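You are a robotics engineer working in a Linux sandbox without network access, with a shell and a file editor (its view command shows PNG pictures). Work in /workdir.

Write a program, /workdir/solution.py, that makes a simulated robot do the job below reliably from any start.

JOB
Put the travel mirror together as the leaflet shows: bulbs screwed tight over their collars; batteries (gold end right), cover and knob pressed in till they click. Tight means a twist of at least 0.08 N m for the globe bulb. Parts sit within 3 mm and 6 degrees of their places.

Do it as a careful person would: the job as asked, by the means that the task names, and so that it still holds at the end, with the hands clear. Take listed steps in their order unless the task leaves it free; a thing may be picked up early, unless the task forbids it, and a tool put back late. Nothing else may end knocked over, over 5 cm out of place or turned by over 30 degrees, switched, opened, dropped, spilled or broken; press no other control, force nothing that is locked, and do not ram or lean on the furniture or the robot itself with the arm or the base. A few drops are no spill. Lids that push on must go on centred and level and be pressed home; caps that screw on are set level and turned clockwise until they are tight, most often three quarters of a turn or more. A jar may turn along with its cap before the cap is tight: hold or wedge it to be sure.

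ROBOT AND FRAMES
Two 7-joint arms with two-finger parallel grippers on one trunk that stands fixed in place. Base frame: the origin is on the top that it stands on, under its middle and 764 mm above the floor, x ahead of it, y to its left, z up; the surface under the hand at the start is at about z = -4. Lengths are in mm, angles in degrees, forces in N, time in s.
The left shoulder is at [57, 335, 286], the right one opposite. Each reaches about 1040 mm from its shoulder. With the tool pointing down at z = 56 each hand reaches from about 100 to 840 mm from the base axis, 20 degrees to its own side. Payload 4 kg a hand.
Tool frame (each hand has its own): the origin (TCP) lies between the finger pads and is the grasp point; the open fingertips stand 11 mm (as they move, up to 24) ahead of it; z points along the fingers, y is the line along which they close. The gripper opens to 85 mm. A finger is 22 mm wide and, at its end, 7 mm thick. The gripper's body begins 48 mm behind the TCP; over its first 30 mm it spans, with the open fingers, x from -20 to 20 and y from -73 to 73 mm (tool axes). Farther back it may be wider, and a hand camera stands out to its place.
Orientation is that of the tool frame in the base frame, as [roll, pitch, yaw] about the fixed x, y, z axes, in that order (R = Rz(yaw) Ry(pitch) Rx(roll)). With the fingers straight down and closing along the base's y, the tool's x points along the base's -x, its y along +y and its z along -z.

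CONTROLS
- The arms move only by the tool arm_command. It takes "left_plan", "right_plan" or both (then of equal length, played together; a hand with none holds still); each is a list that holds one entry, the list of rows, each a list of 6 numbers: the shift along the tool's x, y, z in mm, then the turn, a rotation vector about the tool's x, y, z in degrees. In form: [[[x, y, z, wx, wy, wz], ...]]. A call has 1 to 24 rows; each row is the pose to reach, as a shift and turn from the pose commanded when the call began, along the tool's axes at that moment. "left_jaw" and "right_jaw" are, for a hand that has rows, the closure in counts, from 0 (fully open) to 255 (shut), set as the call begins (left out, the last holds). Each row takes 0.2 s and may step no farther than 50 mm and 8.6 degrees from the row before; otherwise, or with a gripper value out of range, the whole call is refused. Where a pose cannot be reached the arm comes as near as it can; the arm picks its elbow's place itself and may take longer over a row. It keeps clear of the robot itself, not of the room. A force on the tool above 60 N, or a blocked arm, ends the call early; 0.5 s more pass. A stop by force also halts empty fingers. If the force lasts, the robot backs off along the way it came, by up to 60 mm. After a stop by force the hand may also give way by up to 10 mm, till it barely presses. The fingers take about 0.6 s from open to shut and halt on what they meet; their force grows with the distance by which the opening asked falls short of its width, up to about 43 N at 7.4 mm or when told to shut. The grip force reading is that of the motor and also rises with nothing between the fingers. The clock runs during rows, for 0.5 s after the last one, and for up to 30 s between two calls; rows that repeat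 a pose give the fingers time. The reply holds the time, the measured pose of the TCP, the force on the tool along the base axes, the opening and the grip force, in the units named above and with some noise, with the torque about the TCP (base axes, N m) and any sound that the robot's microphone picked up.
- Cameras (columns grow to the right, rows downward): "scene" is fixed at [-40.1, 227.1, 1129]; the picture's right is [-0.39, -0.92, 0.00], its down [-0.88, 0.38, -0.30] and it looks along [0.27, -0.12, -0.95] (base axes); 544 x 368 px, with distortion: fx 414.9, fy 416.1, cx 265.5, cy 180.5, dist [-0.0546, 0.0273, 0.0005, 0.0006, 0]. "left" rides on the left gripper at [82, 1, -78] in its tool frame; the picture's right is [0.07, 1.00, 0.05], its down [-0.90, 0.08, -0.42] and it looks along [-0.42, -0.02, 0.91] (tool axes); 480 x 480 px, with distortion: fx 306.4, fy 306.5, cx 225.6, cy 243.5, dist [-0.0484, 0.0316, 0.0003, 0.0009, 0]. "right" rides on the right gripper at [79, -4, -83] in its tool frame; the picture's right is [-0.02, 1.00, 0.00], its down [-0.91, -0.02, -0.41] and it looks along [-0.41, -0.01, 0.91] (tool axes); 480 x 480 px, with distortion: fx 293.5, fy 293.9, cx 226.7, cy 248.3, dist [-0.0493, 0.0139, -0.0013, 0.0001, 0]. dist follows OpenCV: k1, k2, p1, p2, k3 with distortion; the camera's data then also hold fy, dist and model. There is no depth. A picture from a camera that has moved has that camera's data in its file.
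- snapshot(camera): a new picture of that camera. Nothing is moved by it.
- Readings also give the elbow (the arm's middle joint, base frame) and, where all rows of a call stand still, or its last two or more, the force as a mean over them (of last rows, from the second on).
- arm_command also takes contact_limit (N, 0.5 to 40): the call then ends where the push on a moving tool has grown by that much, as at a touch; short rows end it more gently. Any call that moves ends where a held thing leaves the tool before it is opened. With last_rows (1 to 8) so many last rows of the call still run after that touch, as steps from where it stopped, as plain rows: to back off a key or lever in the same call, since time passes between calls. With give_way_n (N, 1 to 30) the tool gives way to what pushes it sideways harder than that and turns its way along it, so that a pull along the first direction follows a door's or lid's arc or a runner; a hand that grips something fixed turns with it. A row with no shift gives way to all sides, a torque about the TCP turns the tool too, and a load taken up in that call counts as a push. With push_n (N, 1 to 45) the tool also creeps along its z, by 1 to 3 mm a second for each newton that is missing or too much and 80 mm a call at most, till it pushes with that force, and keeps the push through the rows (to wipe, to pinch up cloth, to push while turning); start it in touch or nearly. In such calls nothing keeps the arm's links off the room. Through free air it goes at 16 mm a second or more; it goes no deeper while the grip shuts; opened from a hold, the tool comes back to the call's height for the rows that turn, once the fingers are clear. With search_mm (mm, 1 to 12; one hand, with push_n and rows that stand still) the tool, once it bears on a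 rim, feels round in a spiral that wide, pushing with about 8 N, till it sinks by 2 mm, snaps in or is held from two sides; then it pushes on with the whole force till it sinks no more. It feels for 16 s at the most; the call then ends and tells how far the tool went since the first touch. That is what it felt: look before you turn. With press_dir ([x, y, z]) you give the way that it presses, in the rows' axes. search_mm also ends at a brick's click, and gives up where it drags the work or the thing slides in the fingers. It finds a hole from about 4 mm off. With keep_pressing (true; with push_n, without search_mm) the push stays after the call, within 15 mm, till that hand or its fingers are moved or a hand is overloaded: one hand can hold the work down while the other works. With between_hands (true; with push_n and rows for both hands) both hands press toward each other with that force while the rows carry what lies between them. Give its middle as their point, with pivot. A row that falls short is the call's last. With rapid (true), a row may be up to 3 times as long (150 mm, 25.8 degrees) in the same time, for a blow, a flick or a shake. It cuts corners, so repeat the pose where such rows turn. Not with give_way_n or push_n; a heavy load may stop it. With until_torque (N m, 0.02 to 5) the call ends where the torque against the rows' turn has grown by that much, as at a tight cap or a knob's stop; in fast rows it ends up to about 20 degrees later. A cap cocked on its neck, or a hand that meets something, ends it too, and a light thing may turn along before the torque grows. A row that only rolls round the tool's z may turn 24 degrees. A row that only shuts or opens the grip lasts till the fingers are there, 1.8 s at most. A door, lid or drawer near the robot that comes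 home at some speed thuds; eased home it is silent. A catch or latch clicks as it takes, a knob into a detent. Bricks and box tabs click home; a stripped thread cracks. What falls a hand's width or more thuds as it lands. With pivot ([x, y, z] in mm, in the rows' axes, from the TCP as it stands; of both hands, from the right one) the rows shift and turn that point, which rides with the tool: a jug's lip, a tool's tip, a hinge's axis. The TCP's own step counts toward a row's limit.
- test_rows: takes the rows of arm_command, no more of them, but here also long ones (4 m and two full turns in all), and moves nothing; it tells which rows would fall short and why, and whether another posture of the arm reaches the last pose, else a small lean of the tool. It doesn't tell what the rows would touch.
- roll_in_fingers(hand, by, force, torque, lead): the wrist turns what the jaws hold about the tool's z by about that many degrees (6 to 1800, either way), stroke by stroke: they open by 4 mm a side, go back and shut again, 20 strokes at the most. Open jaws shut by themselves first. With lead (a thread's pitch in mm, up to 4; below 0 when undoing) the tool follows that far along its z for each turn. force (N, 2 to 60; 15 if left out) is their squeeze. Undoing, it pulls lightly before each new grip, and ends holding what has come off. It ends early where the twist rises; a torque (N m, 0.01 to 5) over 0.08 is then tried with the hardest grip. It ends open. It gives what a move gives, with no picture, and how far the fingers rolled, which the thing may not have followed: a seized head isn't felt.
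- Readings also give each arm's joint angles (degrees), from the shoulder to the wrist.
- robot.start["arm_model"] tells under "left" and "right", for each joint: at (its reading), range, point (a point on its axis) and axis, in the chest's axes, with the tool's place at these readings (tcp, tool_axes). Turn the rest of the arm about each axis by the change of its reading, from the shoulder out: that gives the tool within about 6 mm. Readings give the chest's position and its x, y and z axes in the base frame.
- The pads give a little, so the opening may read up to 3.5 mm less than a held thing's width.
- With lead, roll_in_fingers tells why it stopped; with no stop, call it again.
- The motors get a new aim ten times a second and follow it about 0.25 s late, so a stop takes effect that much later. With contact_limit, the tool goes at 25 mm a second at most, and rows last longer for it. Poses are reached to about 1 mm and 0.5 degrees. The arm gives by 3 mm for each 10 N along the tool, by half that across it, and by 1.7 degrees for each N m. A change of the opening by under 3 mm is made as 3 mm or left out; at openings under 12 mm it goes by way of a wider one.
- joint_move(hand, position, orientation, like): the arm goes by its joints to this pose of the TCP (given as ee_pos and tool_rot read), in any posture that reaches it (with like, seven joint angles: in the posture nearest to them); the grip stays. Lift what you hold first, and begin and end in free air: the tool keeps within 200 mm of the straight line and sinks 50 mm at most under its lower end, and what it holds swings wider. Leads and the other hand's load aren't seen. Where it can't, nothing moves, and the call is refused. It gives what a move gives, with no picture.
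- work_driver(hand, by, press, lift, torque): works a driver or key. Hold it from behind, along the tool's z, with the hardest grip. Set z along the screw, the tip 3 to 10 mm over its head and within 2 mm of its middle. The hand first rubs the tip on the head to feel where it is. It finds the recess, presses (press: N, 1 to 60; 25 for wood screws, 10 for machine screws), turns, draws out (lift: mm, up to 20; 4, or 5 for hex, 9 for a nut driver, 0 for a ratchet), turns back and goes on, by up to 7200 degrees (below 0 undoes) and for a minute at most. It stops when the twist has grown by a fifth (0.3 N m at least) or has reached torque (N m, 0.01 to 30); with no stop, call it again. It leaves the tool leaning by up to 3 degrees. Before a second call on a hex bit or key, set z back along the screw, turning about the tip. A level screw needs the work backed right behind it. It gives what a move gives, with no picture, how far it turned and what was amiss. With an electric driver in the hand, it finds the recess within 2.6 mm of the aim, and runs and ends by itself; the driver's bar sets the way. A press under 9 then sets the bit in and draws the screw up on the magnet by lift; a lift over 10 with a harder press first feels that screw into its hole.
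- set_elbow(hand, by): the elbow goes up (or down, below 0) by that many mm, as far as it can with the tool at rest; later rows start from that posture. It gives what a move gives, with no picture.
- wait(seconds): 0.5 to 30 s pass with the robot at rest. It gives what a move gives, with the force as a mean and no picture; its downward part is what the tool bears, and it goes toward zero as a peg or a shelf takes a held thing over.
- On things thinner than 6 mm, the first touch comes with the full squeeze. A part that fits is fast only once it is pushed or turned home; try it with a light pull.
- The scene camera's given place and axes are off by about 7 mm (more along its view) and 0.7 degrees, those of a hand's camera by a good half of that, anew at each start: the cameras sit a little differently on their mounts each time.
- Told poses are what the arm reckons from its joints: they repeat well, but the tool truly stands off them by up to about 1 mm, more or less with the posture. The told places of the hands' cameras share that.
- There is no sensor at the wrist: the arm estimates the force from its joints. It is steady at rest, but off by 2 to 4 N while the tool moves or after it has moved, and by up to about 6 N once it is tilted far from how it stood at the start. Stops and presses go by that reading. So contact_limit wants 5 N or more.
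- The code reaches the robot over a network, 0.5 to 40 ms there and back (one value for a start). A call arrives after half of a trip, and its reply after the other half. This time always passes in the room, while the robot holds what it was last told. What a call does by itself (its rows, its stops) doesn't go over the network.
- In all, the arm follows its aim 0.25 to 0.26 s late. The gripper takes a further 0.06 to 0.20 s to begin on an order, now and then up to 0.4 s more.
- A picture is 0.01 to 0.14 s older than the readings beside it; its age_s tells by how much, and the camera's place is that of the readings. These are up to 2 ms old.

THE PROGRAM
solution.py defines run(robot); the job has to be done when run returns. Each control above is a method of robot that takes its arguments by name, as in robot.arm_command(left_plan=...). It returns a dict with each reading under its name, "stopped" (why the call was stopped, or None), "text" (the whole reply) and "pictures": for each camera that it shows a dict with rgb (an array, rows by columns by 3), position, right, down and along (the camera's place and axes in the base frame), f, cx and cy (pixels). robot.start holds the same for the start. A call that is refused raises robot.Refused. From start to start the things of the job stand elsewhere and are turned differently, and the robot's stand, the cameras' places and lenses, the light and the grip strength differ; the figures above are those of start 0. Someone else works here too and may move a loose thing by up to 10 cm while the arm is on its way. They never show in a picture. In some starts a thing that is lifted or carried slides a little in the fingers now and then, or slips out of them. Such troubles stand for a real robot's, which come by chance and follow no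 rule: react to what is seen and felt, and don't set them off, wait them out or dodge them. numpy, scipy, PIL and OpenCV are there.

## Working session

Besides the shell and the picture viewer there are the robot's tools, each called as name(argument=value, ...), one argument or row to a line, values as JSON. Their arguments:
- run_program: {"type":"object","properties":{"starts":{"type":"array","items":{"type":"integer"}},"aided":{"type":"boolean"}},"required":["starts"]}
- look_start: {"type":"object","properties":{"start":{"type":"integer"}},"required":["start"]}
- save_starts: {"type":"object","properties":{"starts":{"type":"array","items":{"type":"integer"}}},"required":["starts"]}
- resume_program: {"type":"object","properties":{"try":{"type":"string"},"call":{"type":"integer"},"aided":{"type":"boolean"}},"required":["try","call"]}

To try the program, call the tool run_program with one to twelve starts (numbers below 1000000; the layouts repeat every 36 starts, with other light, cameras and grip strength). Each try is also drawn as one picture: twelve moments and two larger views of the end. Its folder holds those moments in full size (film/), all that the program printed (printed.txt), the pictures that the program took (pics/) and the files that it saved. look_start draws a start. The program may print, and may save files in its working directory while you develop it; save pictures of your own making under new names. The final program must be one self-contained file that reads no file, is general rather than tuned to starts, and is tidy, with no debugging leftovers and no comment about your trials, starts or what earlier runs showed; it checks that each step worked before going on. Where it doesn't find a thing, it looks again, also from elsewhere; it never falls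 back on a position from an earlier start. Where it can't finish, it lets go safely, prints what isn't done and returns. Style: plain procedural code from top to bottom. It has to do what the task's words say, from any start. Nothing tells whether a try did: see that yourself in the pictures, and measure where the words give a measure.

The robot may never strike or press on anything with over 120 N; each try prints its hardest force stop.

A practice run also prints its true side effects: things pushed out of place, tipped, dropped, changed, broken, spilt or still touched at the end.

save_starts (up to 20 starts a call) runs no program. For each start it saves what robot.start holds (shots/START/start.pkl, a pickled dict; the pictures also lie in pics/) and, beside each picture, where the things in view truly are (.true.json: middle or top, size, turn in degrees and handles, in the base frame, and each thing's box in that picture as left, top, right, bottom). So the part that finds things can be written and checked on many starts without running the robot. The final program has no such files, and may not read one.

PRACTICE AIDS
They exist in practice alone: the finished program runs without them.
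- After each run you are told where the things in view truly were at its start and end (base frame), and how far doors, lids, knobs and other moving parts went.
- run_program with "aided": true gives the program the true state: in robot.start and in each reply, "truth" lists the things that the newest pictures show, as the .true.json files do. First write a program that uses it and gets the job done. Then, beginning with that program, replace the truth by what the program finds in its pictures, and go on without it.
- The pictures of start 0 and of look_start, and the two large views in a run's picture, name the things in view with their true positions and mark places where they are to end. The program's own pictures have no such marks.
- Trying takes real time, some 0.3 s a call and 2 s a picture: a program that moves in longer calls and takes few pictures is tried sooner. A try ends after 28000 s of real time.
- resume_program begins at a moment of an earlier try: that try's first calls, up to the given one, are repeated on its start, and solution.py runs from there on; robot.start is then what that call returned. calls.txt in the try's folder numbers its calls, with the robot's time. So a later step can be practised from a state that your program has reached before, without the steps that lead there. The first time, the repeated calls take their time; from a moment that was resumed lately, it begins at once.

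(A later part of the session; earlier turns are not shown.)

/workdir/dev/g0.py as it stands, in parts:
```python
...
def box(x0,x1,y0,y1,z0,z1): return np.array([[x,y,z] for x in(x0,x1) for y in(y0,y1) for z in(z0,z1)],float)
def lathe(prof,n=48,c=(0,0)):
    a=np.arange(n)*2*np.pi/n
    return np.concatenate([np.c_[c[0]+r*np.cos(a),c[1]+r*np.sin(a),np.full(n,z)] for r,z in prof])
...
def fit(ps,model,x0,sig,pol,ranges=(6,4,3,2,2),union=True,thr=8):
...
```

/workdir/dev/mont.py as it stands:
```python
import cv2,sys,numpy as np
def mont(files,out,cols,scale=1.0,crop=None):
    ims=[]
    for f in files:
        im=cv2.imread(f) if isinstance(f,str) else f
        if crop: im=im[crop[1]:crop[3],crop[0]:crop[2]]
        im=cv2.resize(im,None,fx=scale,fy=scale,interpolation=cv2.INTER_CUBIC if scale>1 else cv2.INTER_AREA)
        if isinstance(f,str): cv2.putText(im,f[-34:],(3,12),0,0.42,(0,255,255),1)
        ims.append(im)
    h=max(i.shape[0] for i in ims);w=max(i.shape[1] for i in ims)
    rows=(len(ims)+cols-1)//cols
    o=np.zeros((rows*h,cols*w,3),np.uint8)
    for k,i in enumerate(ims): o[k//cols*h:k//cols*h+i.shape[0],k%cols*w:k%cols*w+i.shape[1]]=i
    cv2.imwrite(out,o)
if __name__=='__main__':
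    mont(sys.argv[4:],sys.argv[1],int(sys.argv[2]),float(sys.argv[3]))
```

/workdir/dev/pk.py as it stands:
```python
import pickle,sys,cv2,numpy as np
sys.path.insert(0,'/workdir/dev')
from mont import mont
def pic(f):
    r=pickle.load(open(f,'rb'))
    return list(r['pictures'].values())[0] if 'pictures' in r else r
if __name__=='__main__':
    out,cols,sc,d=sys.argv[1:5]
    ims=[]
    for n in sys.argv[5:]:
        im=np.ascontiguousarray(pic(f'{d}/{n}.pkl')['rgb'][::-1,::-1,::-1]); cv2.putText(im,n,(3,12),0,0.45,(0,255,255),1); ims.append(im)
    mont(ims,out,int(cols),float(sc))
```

View /workdir/v/b.png

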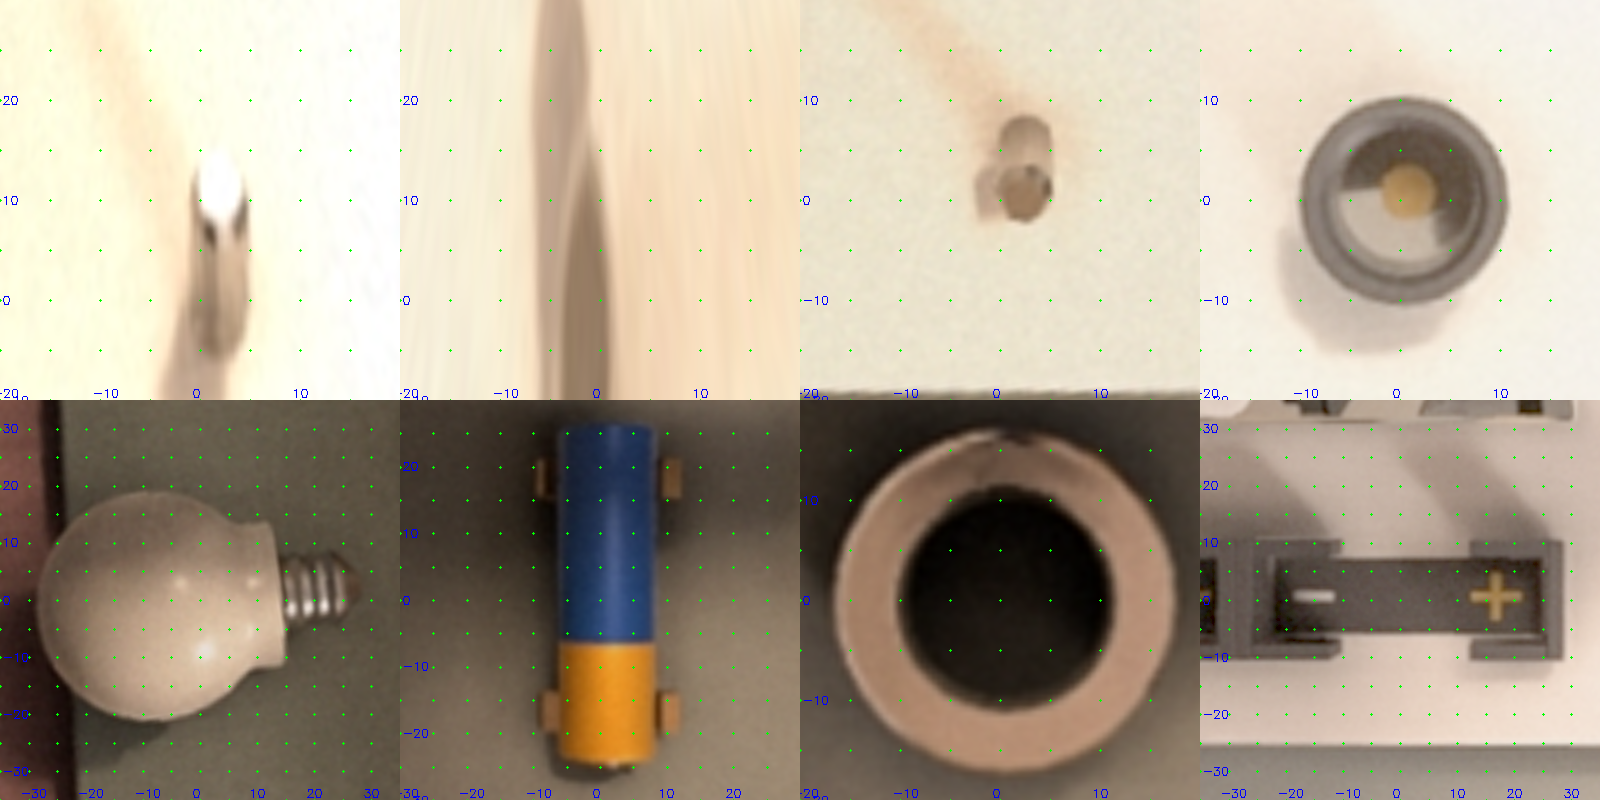

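```bash
cd /workdir
cat > dev/base1.py <<'E'
import numpy as np, pickle, time, cv2
from scipy.spatial.transform import Rotation as Rot
np.set_printoptions(precision=2,suppress=True,linewidth=200)
S={}
def Rz(a): return Rot.from_euler('z',a,degrees=True).as_matrix()
def init(robot):
    S['robot']=robot; S['r']=robot.start
    for h in('left','right'): S[h]=pose(h)
def pose(h):
    r=S['r']; return np.array(r[h+'_ee_pos'],float), Rot.from_euler('xyz',r[h+'_tool_rot'],degrees=True).as_matrix()
def down(yaw,tilt=0):
    return Rz(yaw)@np.diag([1,-1,-1.])@Rot.from_euler('y',tilt,degrees=True).as_matrix()
def cnt(mm): return int(round(np.clip(255*(1-mm/85),0,255)))
def move(h,p=None,R=None,op=None,step=40,hold=0,tag=None,ang=8,**kw):
    while True:
        p0,R0=S[h]
        if R is None: R=R0
        if p is None: p=p0
        d=R0.T@(np.array(p,float)-p0); w=Rot.from_matrix(R0.T@R).as_rotvec(degrees=True)
        n=int(max(1,np.ceil(np.linalg.norm(d)/step),np.ceil(np.linalg.norm(w)/ang)))
        m=min(n,24-hold)
        rows=[[float(x) for x in np.r_[d,w]*(k+1)/n] for k in range(m)]
        rows+=[rows[-1]]*hold
        a={h+'_plan':[rows]}
        if op is not None: a[h+'_jaw']=cnt(op)
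        S['r']=r=S['robot'].arm_command(**a,**kw)
        S[h]=(p0+R0@d*m/n,R0@Rot.from_rotvec(w*m/n,degrees=True).as_matrix())
        if tag or r['stopped'] or 'out of reach' in r['text']: rep(h,tag)
        if r['stopped'] or 'push_n' in kw or 'give_way_n' in kw: S[h]=pose(h)
        if m==n or r['stopped']: return r
def rel(h,d,**kw): return move(h,S[h][0]+d,**kw)
def rep(h,tag=''):
    r=S['r'];p,R=pose(h)
    extra=[l for l in r['text'].split('\n') if not l.startswith(('t:','left_','right_','chest')) and 'joints allow' not in l]
    print(tag,'t',r['t'],p,'err',p-S[h][0],Rot.from_matrix(R@S[h][1].T).as_rotvec(degrees=True).round(1),'F',r[h+'_force'],'Tz',r[h+'_torque'][2],'op',r[h+'_opening'],r[h+'_grip_force'],'j7',r[h+'_joint angles'][6],r['stopped'] or '',extra or '')
def snap(c,name):
    r=S['robot'].snapshot(camera=c); r['pose']=pose(c) if c!='scene' else None
    pickle.dump(r,open(name+'.pkl','wb'))
    return r
def look(h,target,dist,yaw,name,tilt=24,**kw):
    R=down(yaw,tilt)
    move(h,np.array(target,float)-R@(np.array([80,0,-80.])+np.array([-.41,0,.91])*dist),R,hold=2,**kw)
    return snap(h,name)
def truth(name,near):
    T=[t for t in S['r'].get('truth',[]) if name in t['name']]
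    if T:
        t=min(T,key=lambda t:np.linalg.norm(np.array(t['centre'])-near)); print('   true',t['centre'],t['yaw'],t['tilt'])
MIR={'left':(np.array([326.81,94.71,25.44]),-91.54),'right':(np.array([327.94,93.95,25.48]),-91.68)}
def M(h,x,y,z=0): return MIR[h][0]+.94*Rz(MIR[h][1])@[x,y,z]
Z=np.array([0,0,1.])
E
cat dev/base1.py > solution.py; cat >> solution.py <<'E'
def run(robot):
    init(robot); h='right'
    move('left',[400,450,300],tag='park')
    for i,(p,yaw,dx) in enumerate([([362.9,-164.3,11.3],178.3,0),([361.6,-211.2,11.3],178.3,1.5),([364.3,-117.5,11.3],-1.7,0)]):
        p=np.array(p)
        move(h,p+Z*90,down(178.3),op=28,tag='over')
        if i==0:
            for k in range(3): move(h,tag='settle')
        move(h,p+Z*20.5,step=20,hold=2,tag='down')
        move(h,op=0,hold=2,tag='grip'); truth('batt',p)
        rel(h,Z*70,tag='lift')
        t=M(h,-114.7+57.8*(3-i)+dx,-106,7.5)
        move(h,t+Z*60,down(268.3 if yaw>90 else 88.3),hold=2,tag='above'); snap(h,f'b{i}a'); truth('batt',t)
        move(h,t+Z*35,step=15,hold=2,tag='near'); snap(h,f'b{i}b')
        if i<2:
            for k in range(16):
                r=rel(h,-Z*(4 if k==0 else 1),tag='in')
                if r[h+'_force'][2]>25: break
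        else:
            rel(h,-Z*18,step=1.5,contact_limit=8,tag='contact')
            move(h,tag='zero'); move(h,tag='zero')
            move(h,hold=6,push_n=25,tag='push')
            move(h,tag='zero'); move(h,tag='zero')
        truth('batt',t); snap(h,f'b{i}c')
        move(h,pose(h)[0]+Z*.5,op=22,hold=2,tag='open'); truth('batt',t)
        move(h,t+Z*45); move(h,op=0,hold=3,tag='shut'); snap(h,f'b{i}d')
        rel(h,-Z*20,step=2,contact_limit=8,tag='touch')
        for f in (15,30,45): move(h,hold=6,push_n=f,tag=f'push{f}'); truth('batt',t)
        rel(h,Z*60,hold=2,tag='up'); snap(h,f'b{i}e'); truth('batt',t)
    print('.\n'*1500)
E
```

```text
(no output)
```

run_program(
  starts=[0],
  aided=true,
)

```text
start 0: the program ran to its end; ended at 96 s after 84 calls; force stops 0; side effects: none; picture: runs/007_start0/film.png
truly, at the start (base frame, mm): travel mirror middle [328.0, 94.0, 22.0], turned -92.0 degrees; chrome collar middle [285.0, -116.0, 12.0], turned -92.0 degrees; chrome collar middle [144.0, -297.0, 4.0], turned -9.0 degrees; chrome collar middle [59.0, -180.0, 4.0], turned 16.0 degrees; chrome collar middle [75.0, -66.0, 4.0], turned 162.0 degrees; chrome collar middle [217.0, -300.0, 12.0], turned -76.0 degrees; chrome collar middle [217.0, -242.0, 12.0], turned -92.0 degrees; globe bulb middle [447.0, 321.0, 34.0], turned -92.0 degrees; globe bulb middle [489.0, 198.0, 23.0], turned 179.0 degrees; globe bulb middle [350.0, 474.0, 23.0], turned -94.0 degrees; globe bulb middle [496.0, 389.0, 25.0], turned -15.0 degrees; globe bulb middle [501.0, 456.0, 23.0], turned 23.0 degrees; globe bulb middle [436.0, 471.0, 23.0], turned -110.0 degrees; battery middle [364.0, -117.0, 11.0], turned -2.0 degrees; battery middle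 [363.0, -164.0, 11.0], turned 178.0 degrees; battery middle [362.0, -211.0, 11.0], turned 178.0 degrees
truly, at the end (base frame, mm): travel mirror middle [328.0, 95.0, 22.0], turned -92.0 degrees; chrome collar middle [285.0, -116.0, 12.0], turned -92.0 degrees; chrome collar middle [144.0, -297.0, 4.0], turned -9.0 degrees; chrome collar middle [59.0, -180.0, 4.0], turned 16.0 degrees; chrome collar middle [75.0, -66.0, 4.0], turned 162.0 degrees; chrome collar middle [217.0, -300.0, 12.0], turned -76.0 degrees; chrome collar middle [217.0, -242.0, 12.0], turned -92.0 degrees; globe bulb middle [447.0, 321.0, 34.0], turned -92.0 degrees; globe bulb middle [484.0, 174.0, 22.0], turned -98.0 degrees; globe bulb middle [326.0, 473.0, 23.0], turned -178.0 degrees; globe bulb middle [497.0, 394.0, 24.0], turned 52.0 degrees; globe bulb middle [598.0, 464.0, 12.0], turned 26.0 degrees; globe bulb middle [412.0, 478.0, 23.0], turned 165.0 degrees; battery middle [228.0, 141.0, 38.0], turned -95.0 degrees; battery middle [226.0, 43.0, 32.0], turned -92.0 degrees; battery middle [246.0, 81.0, 32.0], turned -75.0 degrees

.
.
.
.
.
.
.
.
.
.
.
.
.
.
.
.
.
.
.
.
.
.
.
.
.
.
.
.
.
.
.
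.
.
.
.
.
.
.
.
.
.
.
.
.
.
.
.
.
.
.
.
.
.
.
.
.
.
.
.
.
.
.
.
.
.
.
.
.
.
.
.
.
.
.
.
.
.
.
.
.
.
.
.
.
.
.
.
.
.
.
.
.
.
.
.
.
.
.
.
.
.
.
.
.
.
.
.
.
.
.
.
.
.
.
.
.
.
.
.
.
.
.
.
.
.
.
.
.
.
.
.
.
.
.
.
.
.
.
.
.
.
.
.
.
.
.
.
.
.
.
.
.
.
.
.
.
.
.
.
.
.
.
.
.
.
.
.
.
.
.
.
.
.
.
.
.
.
.
.
.
.
.
.
.
.
.
.
.
.
.
.
.
.
.
.
.
.
.
.
.
.
.
.
.
.
.
.
.
.
.
.
.
.
.
.
.
.
.
.
.
.
.
.
.
.
.
.
.
.
.
.
.
.
.
.
.
.
.
.
.
.
.
.
.
.
.
.
.
.
.
.
.
.
.
.
.
.
.
.
.
.
.
.
.
.
.
.
.
.
.
.
.
.
.
.
.
.
.
.
.
.
.
.
.
.
.
.
.
.
.
.
.
.
.
.
.
.
.
.
.
.
.
.
.
.
.
.
.
.
.
.
.
.
.
.
.
.
.
.
.
.
.
.
.
.
.
.
.
.
.
.
.
.
.
.
.
.
.
.
.
.
.
.
.
.
.
.
.
.
.
.
.
.
.
.
.
.
.
.
.
.
.
.
.
.
.
.
.
.
.
.
.
.
.
.
.
.
.
.
.
.
.
.
.
.
.
.
.
.
.
.
.
.
.
.
.
.
.
.
.
.
.
.
.
.
.
.
.
.
.
.
.
.
.
.
.
.
.
.
.
.
.
.
.
.
.
.
.
.
.
.
.
.
.
.
.
.
.
.
.
.
.
.
.
.
.
.
.
.
.
.
.
.
.
.
.
.
.
.
.
.
.
.
.
.
.
.
.
.
.
.
.
.
.
.
.
.
.
.
.
.
.
.
.
.
.
.
.
.
.
.
.
.
.
.
.
.
.
.
.
.
.
.
.
.
.
.
.
.
.
.
.
.
.
.
.
.
.
.
.
.
.
.
.
.
.
.
.
.
.
.
.
.
.
.
.
.
.
.
.
.
.
.
.
.
.
.
.
.
.
.
.
.
.
.
.
.
.
.
.
.
.
.
.
.
.
.
.
.
.
.
.
.
.
.
.
.
.
.
.
.
.
.
.
.
.
.
.
.
.
.
.
.
.
.
.
.
.
.
.
.
.
.
.
.
.
.
.
.
.
.
.
.
.
.
.
.
.
.
.
.
.
.
.
.
.
.
.
.
.
.
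.
.
.
.
.
.
.
.
.
.
.
.
.
.
.
.
.
.
.
.
.
.
.
.
.
.
.
.
.
.
.
.
.
.
.
.
.
.
.
.
.
.
.
.
.
.
.
.
.
.
.
.
.
.
.
.
.
.
.
.
.
.
.
.
.
.
.
.
.
.
.
.
.
.
.
.
.
.
.
.
.
.
.
.
.
.
.
.
.
.
.
.
.
.
.
.
.
.
.
.
.
.
.
.
.
.
.
.
.
.
.
.
.
.
.
.
.
.
.
.
.
.
.
.
.
.
.
.
.
.
.
.
.
.
.
.
.
.
.
.
.
.
.
.
.
.
.
.
.
.
.
.
.
.
.
.
.
.
.
.
.
.
.
.
.
.
.
.
.
.
.
.
.
.
.
.
.
.
.
.
.
.
.
.
.
.
.
.
.
.
.
.
.
.
.
.
.
.
.
.
.
.
.
.
.
.
.
.
.
.
.
.
.
.
.
.
.
.
.
.
.
.
.
.
.
.
.
.
.
.
.
.
.
.
.
.
.
.
.
.
.
.
.
.
.
.
.
.
.
.
.
.
.
.
.
.
.
.
.
.
.
.
.
.
.
.
.
.
.
.
.
.
.
.
.
.
.
.
.
.
.
.
.
.
.
.
.
.
.
.
.
.
.
.
.
.
.
.
.
.
.
.
.
.
.
.
.
.
.
.
.
.
.
.
.
.
.
.
.
.
.
.
.
.
.
.
.
.
.
.
.
.
.
.
.
.
.
.
.
.
.
.
.
.
.
.
.
.
.
.
.
.
.
.
.
.
.
.
.
.
.
.
.
.
.
.
.
.
.
.
.
.
.
.
.
.
.
.
.
.
.
.
.
.
.
.
.
.
.
.
.
.
.
.
.
.
.
.
.
.
.
.
.
.
.
.
.
.
.
.
.
.
.
.
.
.
.
.
.
.
.
.
.
.
.
.
.
.
.
.
.
.
.
.
.
.
.
.
.
.
.
.
.
.
.
.
.
.
.
.
.
.
.
.
.
.
.
.
.
.
.
.
.
.
.
.
.
.
.
.
.
.
.
.
.
.
.
.
.
.
.
.
.
.
.
.
.
.
.
.
.
.
.
.
.
.
.
.
.
.
.
.
.
.
.
.
.
.
.
.
.
.
.
.
.
.
.
.
.
.
.
.
.
.
.
.
.
.
.
.
.
.
.
.
.
.
.
.
.
.
.
.
.
.
.
.
.
.
.
.
.
.
.
.
.
.
.
.
.
.
.
.
.
.
.
.
.
.
.
.
.
.
.
.
.
.
.
.
.
.
.
.
.
.
.
.
.
.
.
.
.
.
.
.
.
.
.
.
.
.
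.
.
.
.
.
.
.
.
.
.
.
.
.
.
.
.
.
.
```

```bash
cd /workdir/runs/007_start0; grep -v '^\.$' printed.txt | sed 's/ Tz [-0-9.]*//; s/ j7 [-0-9.]*//; s/  */ /g' | cut -c1-260 | awk 'NR<=36 || NR>=64' | head -90; python3 - <<'E'
import pickle,glob
for f in sorted(glob.glob('b?[ace].pkl')):
    r=pickle.load(open(f,'rb')); print(f,[(t['centre'][0],t['centre'][1],t['yaw']) for t in r['truth'] if 'bulb' in t['name']][1:])
E
```

```text
park t 1.5 [400.1 449.7 300.6] err [ 0.1 -0.3 0.6] [-0.2 -0.2 -0.1] F [-0.7, 0.3, -0.6] op 85.3 0.1 
over t 3.4 [ 362.5 -164. 101.7] err [-0.4 0.3 0.4] [-0.1 0.1 -0.1] F [0.5, -1.6, 0.3] op 28.8 0.1 
settle t 4.1 [ 362.5 -164.1 101.7] err [-0.4 0.2 0.4] [-0.1 0.1 -0.1] F [0.5, -0.9, 0.0] op 28.8 0.1 
settle t 4.8 [ 362.5 -164. 101.7] err [-0.4 0.3 0.4] [-0.1 0.1 -0.1] F [0.4, -0.8, 0.0] op 28.8 0.2 
settle t 5.6 [ 362.5 -164. 101.7] err [-0.4 0.3 0.4] [-0.1 0.1 -0.1] F [0.4, -0.9, 0.0] op 28.8 0.0 
down t 7.3 [ 362.8 -164.2 31.8] err [-0.1 0.1 0. ] [-0.1 0.1 -0.1] F [-0.1, -1.7, 1.6] op 28.8 0.1 
grip t 8.8 [ 362.7 -164.9 31.8] err [-0.2 -0.6 0. ] [-0.2 0.1 0. ] F [0.8, -3.6, 0.7] op 13.2 42.7 
 true [363.0, -164.0, 11.0] 178.0 8
lift t 9.7 [ 363.1 -164.3 102.3] err [0.2 0. 0.5] [-0.1 0.1 -0.1] F [-0.5, -0.4, -0.4] op 13.2 42.5 
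above t 13.0 [226.2 41.3 91.9] err [-0.53 -0.42 -0.63] [-0. -0.2 -0.1] F [-0.4, -0.2, 0.6] op 13.2 42.7 
 true [226.0, 42.0, 72.0] -92.0 9
near t 14.4 [226.5 41.5 67.5] err [-0.23 -0.22 -0.03] [-0. -0.2 -0.1] F [-0.9, -1.0, 0.4] op 13.2 43.1 
in t 15.1 [226.7 41.6 63.2] err [-0.03 -0.12 -0.33] [-0. -0.2 -0.1] F [-0.4, -0.3, 1.1] op 13.2 42.9 
in t 15.9 [226.8 41.7 62.1] err [ 0.07 -0.02 -0.43] [-0. -0.2 -0.1] F [-0.2, -0.3, 0.6] op 13.2 42.6 
in t 16.6 [226.8 41.7 61.1] err [ 0.07 -0.02 -0.43] [-0. -0.2 -0.2] F [-0.1, -0.1, 0.6] op 13.2 42.6 
in t 17.3 [226.6 41.7 59.8] err [-0.13 -0.02 -0.73] [-0. -0.2 -0.2] F [-0.7, -0.2, 0.5] op 13.2 42.4 
in t 18.0 [226.7 41.7 59.9] err [-0.03 -0.02 0.37] [-0. -0.2 -0.1] F [-0.6, -0.2, 0.6] op 13.2 42.3 
in t 18.7 [226.9 41.8 58.5] err [ 0.17 0.08 -0.03] [-0. -0.2 -0.2] F [-0.2, 0.4, 0.7] op 13.2 42.6 
in t 19.5 [226.9 41.5 58. ] err [ 0.17 -0.22 0.47] [ 0.1 -0.2 -0.1] F [-0.4, -1.2, 2.5] op 13.2 42.9 
in t 20.2 [226.9 41.5 58. ] err [ 0.17 -0.22 1.47] [ 0.1 -0.2 -0.1] F [-0.6, -1.0, 3.4] op 13.2 42.5 
in t 20.9 [226.9 41.5 58. ] err [ 0.17 -0.22 2.47] [ 0.1 -0.2 -0. ] F [-0.7, -1.8, 5.8] op 13.2 42.9 
in t 21.6 [227. 41.5 57.6] err [ 0.27 -0.22 3.07] [ 0.2 -0.3 -0. ] F [-0.8, -2.6, 8.4] op 13.2 42.6 
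in t 22.4 [227. 41.4 56.6] err [ 0.27 -0.32 3.07] [ 0.2 -0.3 -0. ] F [-0.6, -2.8, 8.4] op 13.2 42.5 
in t 23.1 [227. 41.4 56.6] err [ 0.27 -0.32 4.07] [ 0.1 -0.3 -0. ] F [-0.6, -3.1, 10.6] op 13.2 42.3 
in t 23.8 [227. 41.5 56.6] err [ 0.27 -0.22 5.07] [ 0.1 -0.3 -0. ] F [-0.9, -3.8, 12.8] op 13.2 42.7 
in t 24.5 [226.6 41.5 54. ] err [-0.13 -0.22 3.47] [-0. -0.2 0. ] F [-0.9, -2.1, 8.8] op 13.2 42.3 
in t 25.2 [226.9 41.5 52.3] err [ 0.17 -0.22 2.77] [-0. -0.3 0. ] F [-0.8, -1.3, 8.0] op 13.2 42.6 ['heard: snap']
in t 25.9 [226.9 41.5 51.9] err [ 0.17 -0.22 3.37] [-0. -0.3 0. ] F [-0.9, -2.6, 11.5] op 13.2 43.0 
 true [226.0, 42.0, 32.0] -92.0 10
open t 27.1 [226.7 41.3 52.5] err [-0.2 -0.2 0.1] [-0. -0.3 0. ] F [0.0, -0.7, 1.0] op 21.6 0.1 
 true [226.0, 42.0, 32.0] -92.0 10
shut t 29.4 [226.7 41.7 77.2] err [-0.03 -0.02 -0.33] [ 0.1 -0.3 -0. ] F [0.7, -0.9, 0.0] op 0.0 33.4 
touch t 32.0 [226.8 42. 62.2] err [0.07 0.28 4.67] [ 0.1 -0.3 -0. ] F [-1.5, -1.0, 0.9] op 0.0 34.1 stopped in row 10 (right hand): the force on the tool changed by as much as was asked; the commanded pose now lies on the row's line, as far along as the tool g
push15 t 33.9 [226.9 42.1 61.7] err [ 0.1 0.1 -0.5] [0. 0.3 0.1] F [-0.8, -3.3, 14.8] op 0.0 32.9 
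 true [226.0, 42.0, 32.0] -92.0 11
push30 t 35.8 [226.8 42.2 61.4] err [-0.1 0.1 -0.3] [-0. -0.2 -0. ] F [-1.8, -6.9, 29.0] op 0.0 32.9 
 true [228.0, 96.0, 77.0] -91.0 17
over t 68.3 [ 364.2 -118.7 77.9] err [ -0.1 -1.2 -23.4] [ 0.7 0.7 -0.4] F [-0.3, -0.6, 0.3] op 27.5 0.1 
down t 70.5 [ 364.1 -118.2 27.9] err [-0.2 -0.7 -3.9] [ 0.2 -0. -0.1] F [-9.1, -5.9, 50.2] op 27.5 8.3 
grip t 72.1 [ 364.6 -118. 28.6] err [ 0.3 -0.5 -3.2] [-0. 0. -0.1] F [-7.4, -7.1, 48.9] op 12.8 42.9 
 true [365.0, -118.0, 11.0] -2.0 11
lift t 73.0 [ 364.5 -118.8 78.3] err [ 0.2 -1.3 -23.5] [ 0.4 0.4 -0. ] F [-0.7, -0.5, 0.8] op 12.8 42.8 
above t 76.5 [230.4 149.4 72.2] err [ 0.49 -0.93 -20.33] [ 0.4 0.3 -0.1] F [0.4, -1.4, -0.1] op 12.8 42.1 
 true [229.0, 149.0, 54.0] -92.0 12
near t 77.9 [230.2 149.6 58.6] err [ 0.29 -0.73 -8.93] [ 0. 0.2 -0.3] F [-3.3, -6.7, 21.5] op 12.8 42.5 
contact t 79.3 [230.3 149.9 58.7] err [ 0.39 -0.43 9.17] [-0.1 0.1 -0.4] F [-1.5, -1.2, 1.8] op 12.8 42.7 stopped in row 4 (right hand): the force on the tool changed by as much as was asked; the commanded pose now lies on the row's line, as far along as the t
zero t 80.0 [230.3 149.5 58.8] err [ 0. -0.4 0.1] [0.6 0.3 0.6] F [-0.1, -1.3, 1.6] op 12.8 42.6 
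zero t 80.7 [230.2 149.4 58.9] err [-0.1 -0.5 0.2] [0.7 0.3 0.6] F [-0.5, -1.5, 1.1] op 12.8 42.8 
push t 82.7 [230.3 149.8 58.6] err [ 0. -0.1 -0.1] [0.2 0.1 0.4] F [-3.6, -9.0, 25.3] op 12.8 42.8 
zero t 83.4 [230.3 149.8 58.6] err [0. 0. 0.] [0. 0. 0.] F [-3.4, -9.0, 25.5] op 12.8 42.3 
zero t 84.1 [230.3 149.9 58.6] err [0. 0.1 0. ] [0. 0. 0.] F [-3.5, -8.8, 25.3] op 12.8 42.7 
 true [229.0, 149.0, 40.0] -92.0 11
open t 85.9 [230.2 150.6 57. ] err [-0.1 0.7 -2.1] [0.2 0.4 0. ] F [-3.2, -6.1, 19.0] op 22.9 2.6 
 true [230.0, 141.0, 38.0] -92.0 153
shut t 88.4 [230.3 151. 67.8] err [ 0.39 0.67 -9.73] [0.4 0.3 0. ] F [-0.5, 0.1, 4.5] op 0.0 32.9 
touch t 89.7 [230. 150.7 68.2] err [ 0.09 0.37 10.67] [0.2 0.4 0. ] F [-0.2, -0.9, 2.2] op 0.0 32.9 stopped in row 4 (right hand): the force on the tool changed by as much as was asked; the commanded pose now lies on the row's line, as far along as the tool go
push15 t 91.6 [230.4 152.2 67.6] err [ 0.4 1.5 -0.6] [ 0.1 -0.1 -0. ] F [-1.0, -1.9, 15.3] op 0.0 32.9 
 true [228.0, 141.0, 38.0] -95.0 161
push30 t 93.6 [230.5 154. 67. ] err [ 0.1 1.8 -0.6] [ 0.2 -0. -0. ] F [-2.3, -3.7, 30.6] op 0.0 32.4 
 true [228.0, 141.0, 38.0] -95.0 161
push45 t 95.5 [230.6 155.7 66.2] err [ 0.1 1.7 -0.8] [ 0.1 -0.1 -0. ] F [-3.2, -5.2, 45.1] op 0.0 32.9 
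 true [228.0, 141.0, 38.0] -95.0 161
up t 96.4 [229.9 150.1 100.2] err [ -0.7 -5.6 -26. ] [-0.4 0.2 0. ] F [-1.9, -2.2, 0.3] op 0.0 34.6 stopped in row 3 (right hand): the held thing left the tool; the commanded pose is now the measured one ['stopped in row 3 (right hand): the held thing left the
 true [228.0, 141.0, 38.0] -95.0 161

b0a.pkl [(484.0, 174.0, -97.0), (326.0, 473.0, -178.0), (496.0, 389.0, -15.0), (598.0, 464.0, 26.0), (412.0, 477.0, 165.0)]
b0c.pkl [(484.0, 174.0, -97.0), (326.0, 473.0, -178.0), (496.0, 390.0, -13.0), (598.0, 464.0, 26.0), (412.0, 477.0, 165.0)]
b0e.pkl [(484.0, 174.0, -98.0), (326.0, 473.0, -178.0), (496.0, 390.0, 3.0), (598.0, 464.0, 26.0), (412.0, 478.0, 165.0)]
b1a.pkl [(484.0, 174.0, -98.0), (326.0, 473.0, -178.0), (497.0, 394.0, 52.0), (598.0, 464.0, 26.0), (412.0, 478.0, 165.0)]
b1c.pkl [(484.0, 174.0, -98.0), (326.0, 473.0, -178.0), (497.0, 394.0, 52.0), (598.0, 464.0, 26.0), (412.0, 478.0, 165.0)]
b1e.pkl [(484.0, 174.0, -98.0), (326.0, 473.0, -178.0), (497.0, 394.0, 52.0), (598.0, 464.0, 26.0), (412.0, 478.0, 165.0)]
b2a.pkl [(484.0, 174.0, -98.0), (326.0, 473.0, -178.0), (497.0, 394.0, 52.0), (598.0, 464.0, 26.0), (412.0, 478.0, 165.0)]
b2c.pkl [(484.0, 174.0, -98.0), (326.0, 473.0, -178.0), (497.0, 394.0, 52.0), (598.0, 464.0, 26.0), (412.0, 478.0, 165.0)]
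b2e.pkl [(484.0, 174.0, -98.0), (326.0, 473.0, -178.0), (497.0, 394.0, 52.0), (598.0, 464.0, 26.0), (412.0, 478.0, 165.0)]
```

```bash
cd /workdir/runs/007_start0; grep -v '^\.$' printed.txt | sed "s/ Tz [-0-9.]*//; s/ j7 [-0-9.]*//; s/  */ /g; s/\['stopped in.*//" | cut -c1-330 | awk 'NR==32 || (NR>36 && NR<=63)' | grep -v "^ true"
```

```text
shut t 29.4 [226.7 41.7 77.2] err [-0.03 -0.02 -0.33] [ 0.1 -0.3 -0. ] F [0.7, -0.9, 0.0] op 0.0 33.4 
push45 t 37.8 [226.7 42.4 61.3] err [-0.1 0.2 -0.1] [-0. -0.1 -0.1] F [-2.8, -10.1, 45.3] op 0.0 32.2 
up t 39.1 [226.9 41.5 102.2] err [ 0.2 -0.9 -19.1] [-0.1 0.5 0. ] F [-0.7, 0.1, -0.4] op 0.0 34.5 
over t 42.3 [ 362.4 -212. 82.2] err [ 0.8 -0.8 -19.1] [-0.1 0.2 -0.2] F [-0.6, -0.2, 1.2] op 27.9 0.1 
down t 44.5 [ 361.7 -211.7 28.2] err [ 0.1 -0.5 -3.6] [-0.3 0. 0.1] F [-7.0, -3.3, 44.7] op 27.3 7.2 
grip t 46.2 [ 362.1 -211.7 28.7] err [ 0.5 -0.5 -3.1] [ 0.1 -0. 0.2] F [-6.4, -3.6, 45.9] op 13.2 43.0 
lift t 47.3 [ 361.9 -211.8 82.2] err [ 0.3 -0.6 -19.6] [0.1 0.4 0.2] F [-0.2, 0.1, 0.4] op 13.2 43.2 
above t 50.6 [228.7 93.8 73.2] err [ 0.42 -0.82 -19.33] [-0.1 0.2 -0.1] F [-0.9, -0.8, 0.1] op 12.8 42.6 
near t 52.0 [227.9 94. 58.6] err [-0.38 -0.62 -8.93] [-0.4 -0.1 -0.1] F [-1.8, -6.2, 23.8] op 12.8 42.6 
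in t 52.7 [227.9 94.1 58.5] err [-0.38 -0.52 -5.03] [-0.6 -0.1 -0.1] F [-2.3, -8.4, 32.2] op 12.8 42.8 
open t 54.4 [227.9 94.3 57.2] err [ 0. 0.2 -1.8] [-0.4 -0.3 0.1] F [-1.2, -9.3, 37.7] op 21.6 6.6 
None t 55.3 [229. 93.7 58. ] err [ 0.72 -0.92 -19.53] [-0.3 0.6 0.1] F [-2.4, -0.7, 0.3] op 22.1 0.0 stopped in row 1 (right hand): the held thing left the tool; the commanded pose is now the measured one 
shut t 57.0 [228.8 93.9 58.6] err [-0.2 0.2 0.6] [0. 0. 0.] F [-0.4, -0.7, 2.0] op 13.2 42.7 
touch t 58.3 [228.8 93.9 58.6] err [-0.2 0.2 20.6] [0. 0. 0.] F [-0.6, -0.6, 1.6] op 13.2 42.6 stopped in row 4 (right hand): the force on the tool changed by as much as was asked; the commanded pose now lies on the row's line, as far along as the tool got ["stopped in row 4 (right hand): the force on the tool changed by as much
push15 t 60.2 [228.7 94. 58.4] err [-0.1 0.1 -0.2] [-0.1 -0.3 0. ] F [-2.2, -4.8, 16.2] op 13.2 42.8 
push30 t 62.1 [228.6 94.2 58.3] err [-0.1 0.2 -0.1] [-0.3 -0.1 0. ] F [-3.1, -9.0, 31.2] op 13.2 43.3 
push45 t 64.0 [228.6 94.4 58.2] err [ 0. 0.2 -0.1] [-0. -0.1 0. ] F [-3.0, -10.9, 45.4] op 13.2 42.7 
up t 65.4 [229.1 93.4 97.9] err [ 0.5 -1. -20.3] [ 0.4 0.5 -0. ] F [-1.6, 0.4, 0.1] op 13.2 42.8 
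```

```bash
cd /workdir/dev; cat > t4.py <<'E'
from g0 import *
X=pickle.load(open('e1.pkl','rb'))
def P(n): return pic(f'/workdir/runs/{"006" if n[:4] in("left","righ") else "005"}_start0/{n}.pkl')
ps=[P(n) for n in 'cover tray leftjaw170 left7 left5'.split()]
m=lambda x,k:([x[:3]+.94*box(-x[4],x[4],-x[5],x[5],-x[6],0)@Rz(x[3]).T],X['left'][:6],0)
print(fit(ps,m,[226,382,22.8,-91.6,119.5,14.2,0.01],[10,10,3,3,2,2,1e-3],-1,(10,8,6,4,3,2))[:3])
ps=[P(n) for n in 'knob knob2 batt collar2 batt2'.split()]
m=lambda x,k:([x[:3]+.94*lathe([(x[3],0),(x[3],x[4])])],X['right'][:6],0)
print(fit(ps,m,[438,-150,5,11,15],[10,10,3,2,2],0,(10,8,6,4,3,2))[:3])
ps=[P(n) for n in 'collar collar2 batt batt2 right13'.split()]
m=lambda x,k:([x[:3]+.94*lathe([(x[3],0)]),x[:3]+.94*lathe([(x[4],0)])],X['right'][:6],0)
print(fit(ps,m,[285,-116,19,17,11.2],[10,10,3,2,2],0,(4,3,2),union=False)[:3])
ps=[P(n) for n in 'tray cover leftjaw170 left7 left0 mir'.split()]
a=np.linspace(.05,np.pi-.05,16)
m=lambda x,k:([x[:3]+.94*lathe(np.c_[x[3]*np.sin(a),x[3]*np.cos(a)])],X['left'][:6],0)
print(fit(ps,m,[447,321,41,20],[10,10,3,2],-1,(4,3,2),union=False)[:3])
E
python3 t4.py
```

```text
(array([232.27, 383.89,  22.46, -91.49, 119.23,  14.38,   0.01]), array([0.04, 0.12, 0.14, 0.04, 0.13, 0.04, 0.  ]), np.float64(0.12071202483677566))
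(array([ 443.04, -151.64,    4.57,   12.69,   12.19]), array([0.28, 0.11, 0.32, 0.16, 0.85]), np.float64(0.5370085295327711))
(array([ 285.05, -116.4 ,   19.03,   16.89,   11.01]), array([0.04, 0.04, 0.08, 0.04, 0.05]), np.float64(0.42262378646729315))
(array([446.47, 321.97,  42.22,  20.13]), array([0.26, 0.17, 0.44, 0.12]), np.float64(0.18829336859990445))
```

```bash
cd /workdir; python3 - <<'E'
s=open('dev/base1.py').read()
s=s.replace("""        if r['stopped'] or 'push_n' in kw or 'give_way_n' in kw: S[h]=pose(h)
""","""        if r['stopped'] or 'push_n' in kw or 'give_way_n' in kw or (np.linalg.norm(r[h+'_force'])<5 and np.linalg.norm(S[h][0]-pose(h)[0])>2): S[h]=pose(h)
        if r['stopped'] and 'left the tool' in r['stopped']: continue
""")
s=s.replace("S={}\n","""S={}
LOG=open('log.txt','w',buffering=1)
def print(*a): LOG.write(' '.join(' '.join(str(x) for x in a).split())+'\\n')
def unload(h):
    f=np.array(S['r'][h+'_force']);z=S[h][1][:,2]
    move(h,S[h][0]+z*(f@z)/2.35,tag='unload'); S[h]=pose(h)
def call(h,name,**kw):
    S['r']=getattr(S['robot'],name)(hand=h,**kw); rep(h,name+str(kw)); S[h]=pose(h); return S['r']
""")
s=s.replace("('t:','left_','right_','chest')","('t:','left_','right_','chest','stopped')").replace("r['stopped'] or '',extra","(r['stopped'] or '')[:200],extra")
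open('dev/base1.py','w').write(s)
E
cat dev/base1.py > solution.py; cat >> solution.py <<'E'
def press(h,n,lim=28):
    for k in range(n):
        r=rel(h,-Z*1.5,tag='in')
        if r[h+'_force'][2]>lim: break
    S[h]=pose(h); unload(h)
def run(robot):
    init(robot); h='right'
    move('left',[400,450,300])
    p=np.array([443,-151.5,4.6]); t=M(h,128,-106,0)
    move(h,p+Z*90,down(88.3),op=45); move(h,p+Z*27.5,step=20,hold=1); move(h,op=0,hold=2,tag='grip'); move(h,op=45,hold=1)
    move(h,p+Z*50); move(h,R=down(178.3)); move(h,p+Z*27.5,step=20,hold=1); move(h,op=0,hold=2,tag='grip')
    rel(h,Z*70); move(h,t+Z*60,hold=2); snap(h,'knobheld')
    move(h,t+Z*39,hold=1,tag='knob near'); rel(h,-Z*18,step=1.5,contact_limit=6,tag='contact'); press(h,16)
    move(h,op=45,hold=1); rel(h,Z*60); snap(h,'knobdone')
    for k,(p,t) in enumerate([([285.05,-116.4,4.6],M(h,-126,31,0)),([217,-242,4.6],M(h,126+2,31,0))]):
        p=np.array(p)
        move(h,p+Z*100,down(178.3),op=55); move(h,p+Z*27.5,step=20,hold=1); move(h,op=0,hold=2,tag='grip'); rel(h,Z*70); move(h,t+Z*70,hold=2); snap(h,f'collarheld{k}')
        move(h,t+Z*42,hold=1,tag='collar near'); truth('collar',t); rel(h,-Z*22,step=1.5,contact_limit=6,tag='contact')
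        if pose(h)[0][2]>t[2]+28: move(h,hold=3,push_n=10,search_mm=4,tag='search'); unload(h)
        truth('collar',t)
        move(h,op=50,hold=1); rel(h,Z*60); truth('collar',t)
    move(h,[350,-300,300])
    h='left'
    p=np.array([232.27,383.89,4.6]); t=M(h,-28,-106,0)
    move(h,p+Z*120,down(268.5),op=50,tag='overcover'); move(h,p+Z*29,step=20,hold=1); move(h,op=0,hold=2,tag='grip'); rel(h,Z*70); move(h,t+Z*70,hold=2); snap(h,f'coverheld')
    move(h,t+Z*42,hold=1,tag='cover near'); rel(h,-Z*22,step=1.5,contact_limit=6,tag='contact'); press(h,16,38)
    move(h,op=50,hold=1); rel(h,Z*90); snap(h,'coverdone')
    p=np.array([446.5,322,41.7]); t=M(h,-126,31,0)
    move(h,p+Z*100,down(268.5),op=60); move(h,p+Z*12,step=20,hold=1); move(h,op=0,hold=2,tag='grip'); rel(h,Z*70); move(h,t+Z*90,hold=2); snap(h,f'bulbheld'); truth('bulb',t)
    move(h,t+Z*64,hold=1,tag='bulb near'); rel(h,-Z*22,step=1.5,contact_limit=6,tag='contact'); truth('bulb',t); snap(h,f'bulbset')
    for k in range(5):
        r=call(h,'roll_in_fingers',by=360,force=20,torque=0.12,lead=2.5); truth('bulb',t)
    rel(h,Z*60); snap(h,'bulbdone')
E
```

```text
(no output)
```

run_program(
  starts=[0],
  aided=true,
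)

```text
start 0: the program ran to its end; ended at 242 s after 90 calls; force stops 0; side effects: none; picture: runs/008_start0/film.png
truly, at the start (base frame, mm): travel mirror middle [328.0, 94.0, 22.0], turned -92.0 degrees; chrome collar middle [285.0, -116.0, 12.0], turned -92.0 degrees; chrome collar middle [144.0, -297.0, 4.0], turned -9.0 degrees; chrome collar middle [59.0, -180.0, 4.0], turned 16.0 degrees; chrome collar middle [75.0, -66.0, 4.0], turned 162.0 degrees; chrome collar middle [217.0, -300.0, 12.0], turned -76.0 degrees; chrome collar middle [217.0, -242.0, 12.0], turned -92.0 degrees; globe bulb middle [447.0, 321.0, 34.0], turned -92.0 degrees; globe bulb middle [489.0, 198.0, 23.0], turned 179.0 degrees; globe bulb middle [350.0, 474.0, 23.0], turned -94.0 degrees; globe bulb middle [496.0, 389.0, 25.0], turned -15.0 degrees; globe bulb middle [501.0, 456.0, 23.0], turned 23.0 degrees; globe bulb middle [436.0, 471.0, 23.0], turned -110.0 degrees; battery middle [364.0, -117.0, 11.0], turned -2.0 degrees; battery middle [363.0, -164.0, 11.0], turned 178.0 degrees; battery middle [362.0, -211.0, 11.0], turned 178.0 degrees
truly, at the end (base frame, mm): travel mirror middle [328.0, 95.0, 22.0], turned -92.0 degrees; chrome collar middle [359.0, 212.0, 33.0], turned -92.0 degrees; chrome collar middle [144.0, -297.0, 4.0], turned -9.0 degrees; chrome collar middle [59.0, -180.0, 4.0], turned 16.0 degrees; chrome collar middle [75.0, -66.0, 4.0], turned 162.0 degrees; chrome collar middle [217.0, -300.0, 12.0], turned -76.0 degrees; chrome collar middle [217.0, -242.0, 12.0], turned -92.0 degrees; globe bulb middle [360.0, 212.0, 53.0], turned -120.0 degrees; globe bulb middle [486.0, 152.0, 23.0], turned -97.0 degrees; globe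 bulb middle [326.0, 473.0, 23.0], turned -178.0 degrees; globe bulb middle [498.0, 395.0, 24.0], turned 49.0 degrees; globe bulb middle [598.0, 463.0, 12.0], turned 38.0 degrees; globe bulb middle [412.0, 478.0, 23.0], turned 165.0 degrees; battery middle [365.0, -117.0, 11.0], turned -2.0 degrees; battery middle [363.0, -164.0, 11.0], turned 178.0 degrees; battery middle [362.0, -211.0, 11.0], turned 178.0 degrees
```

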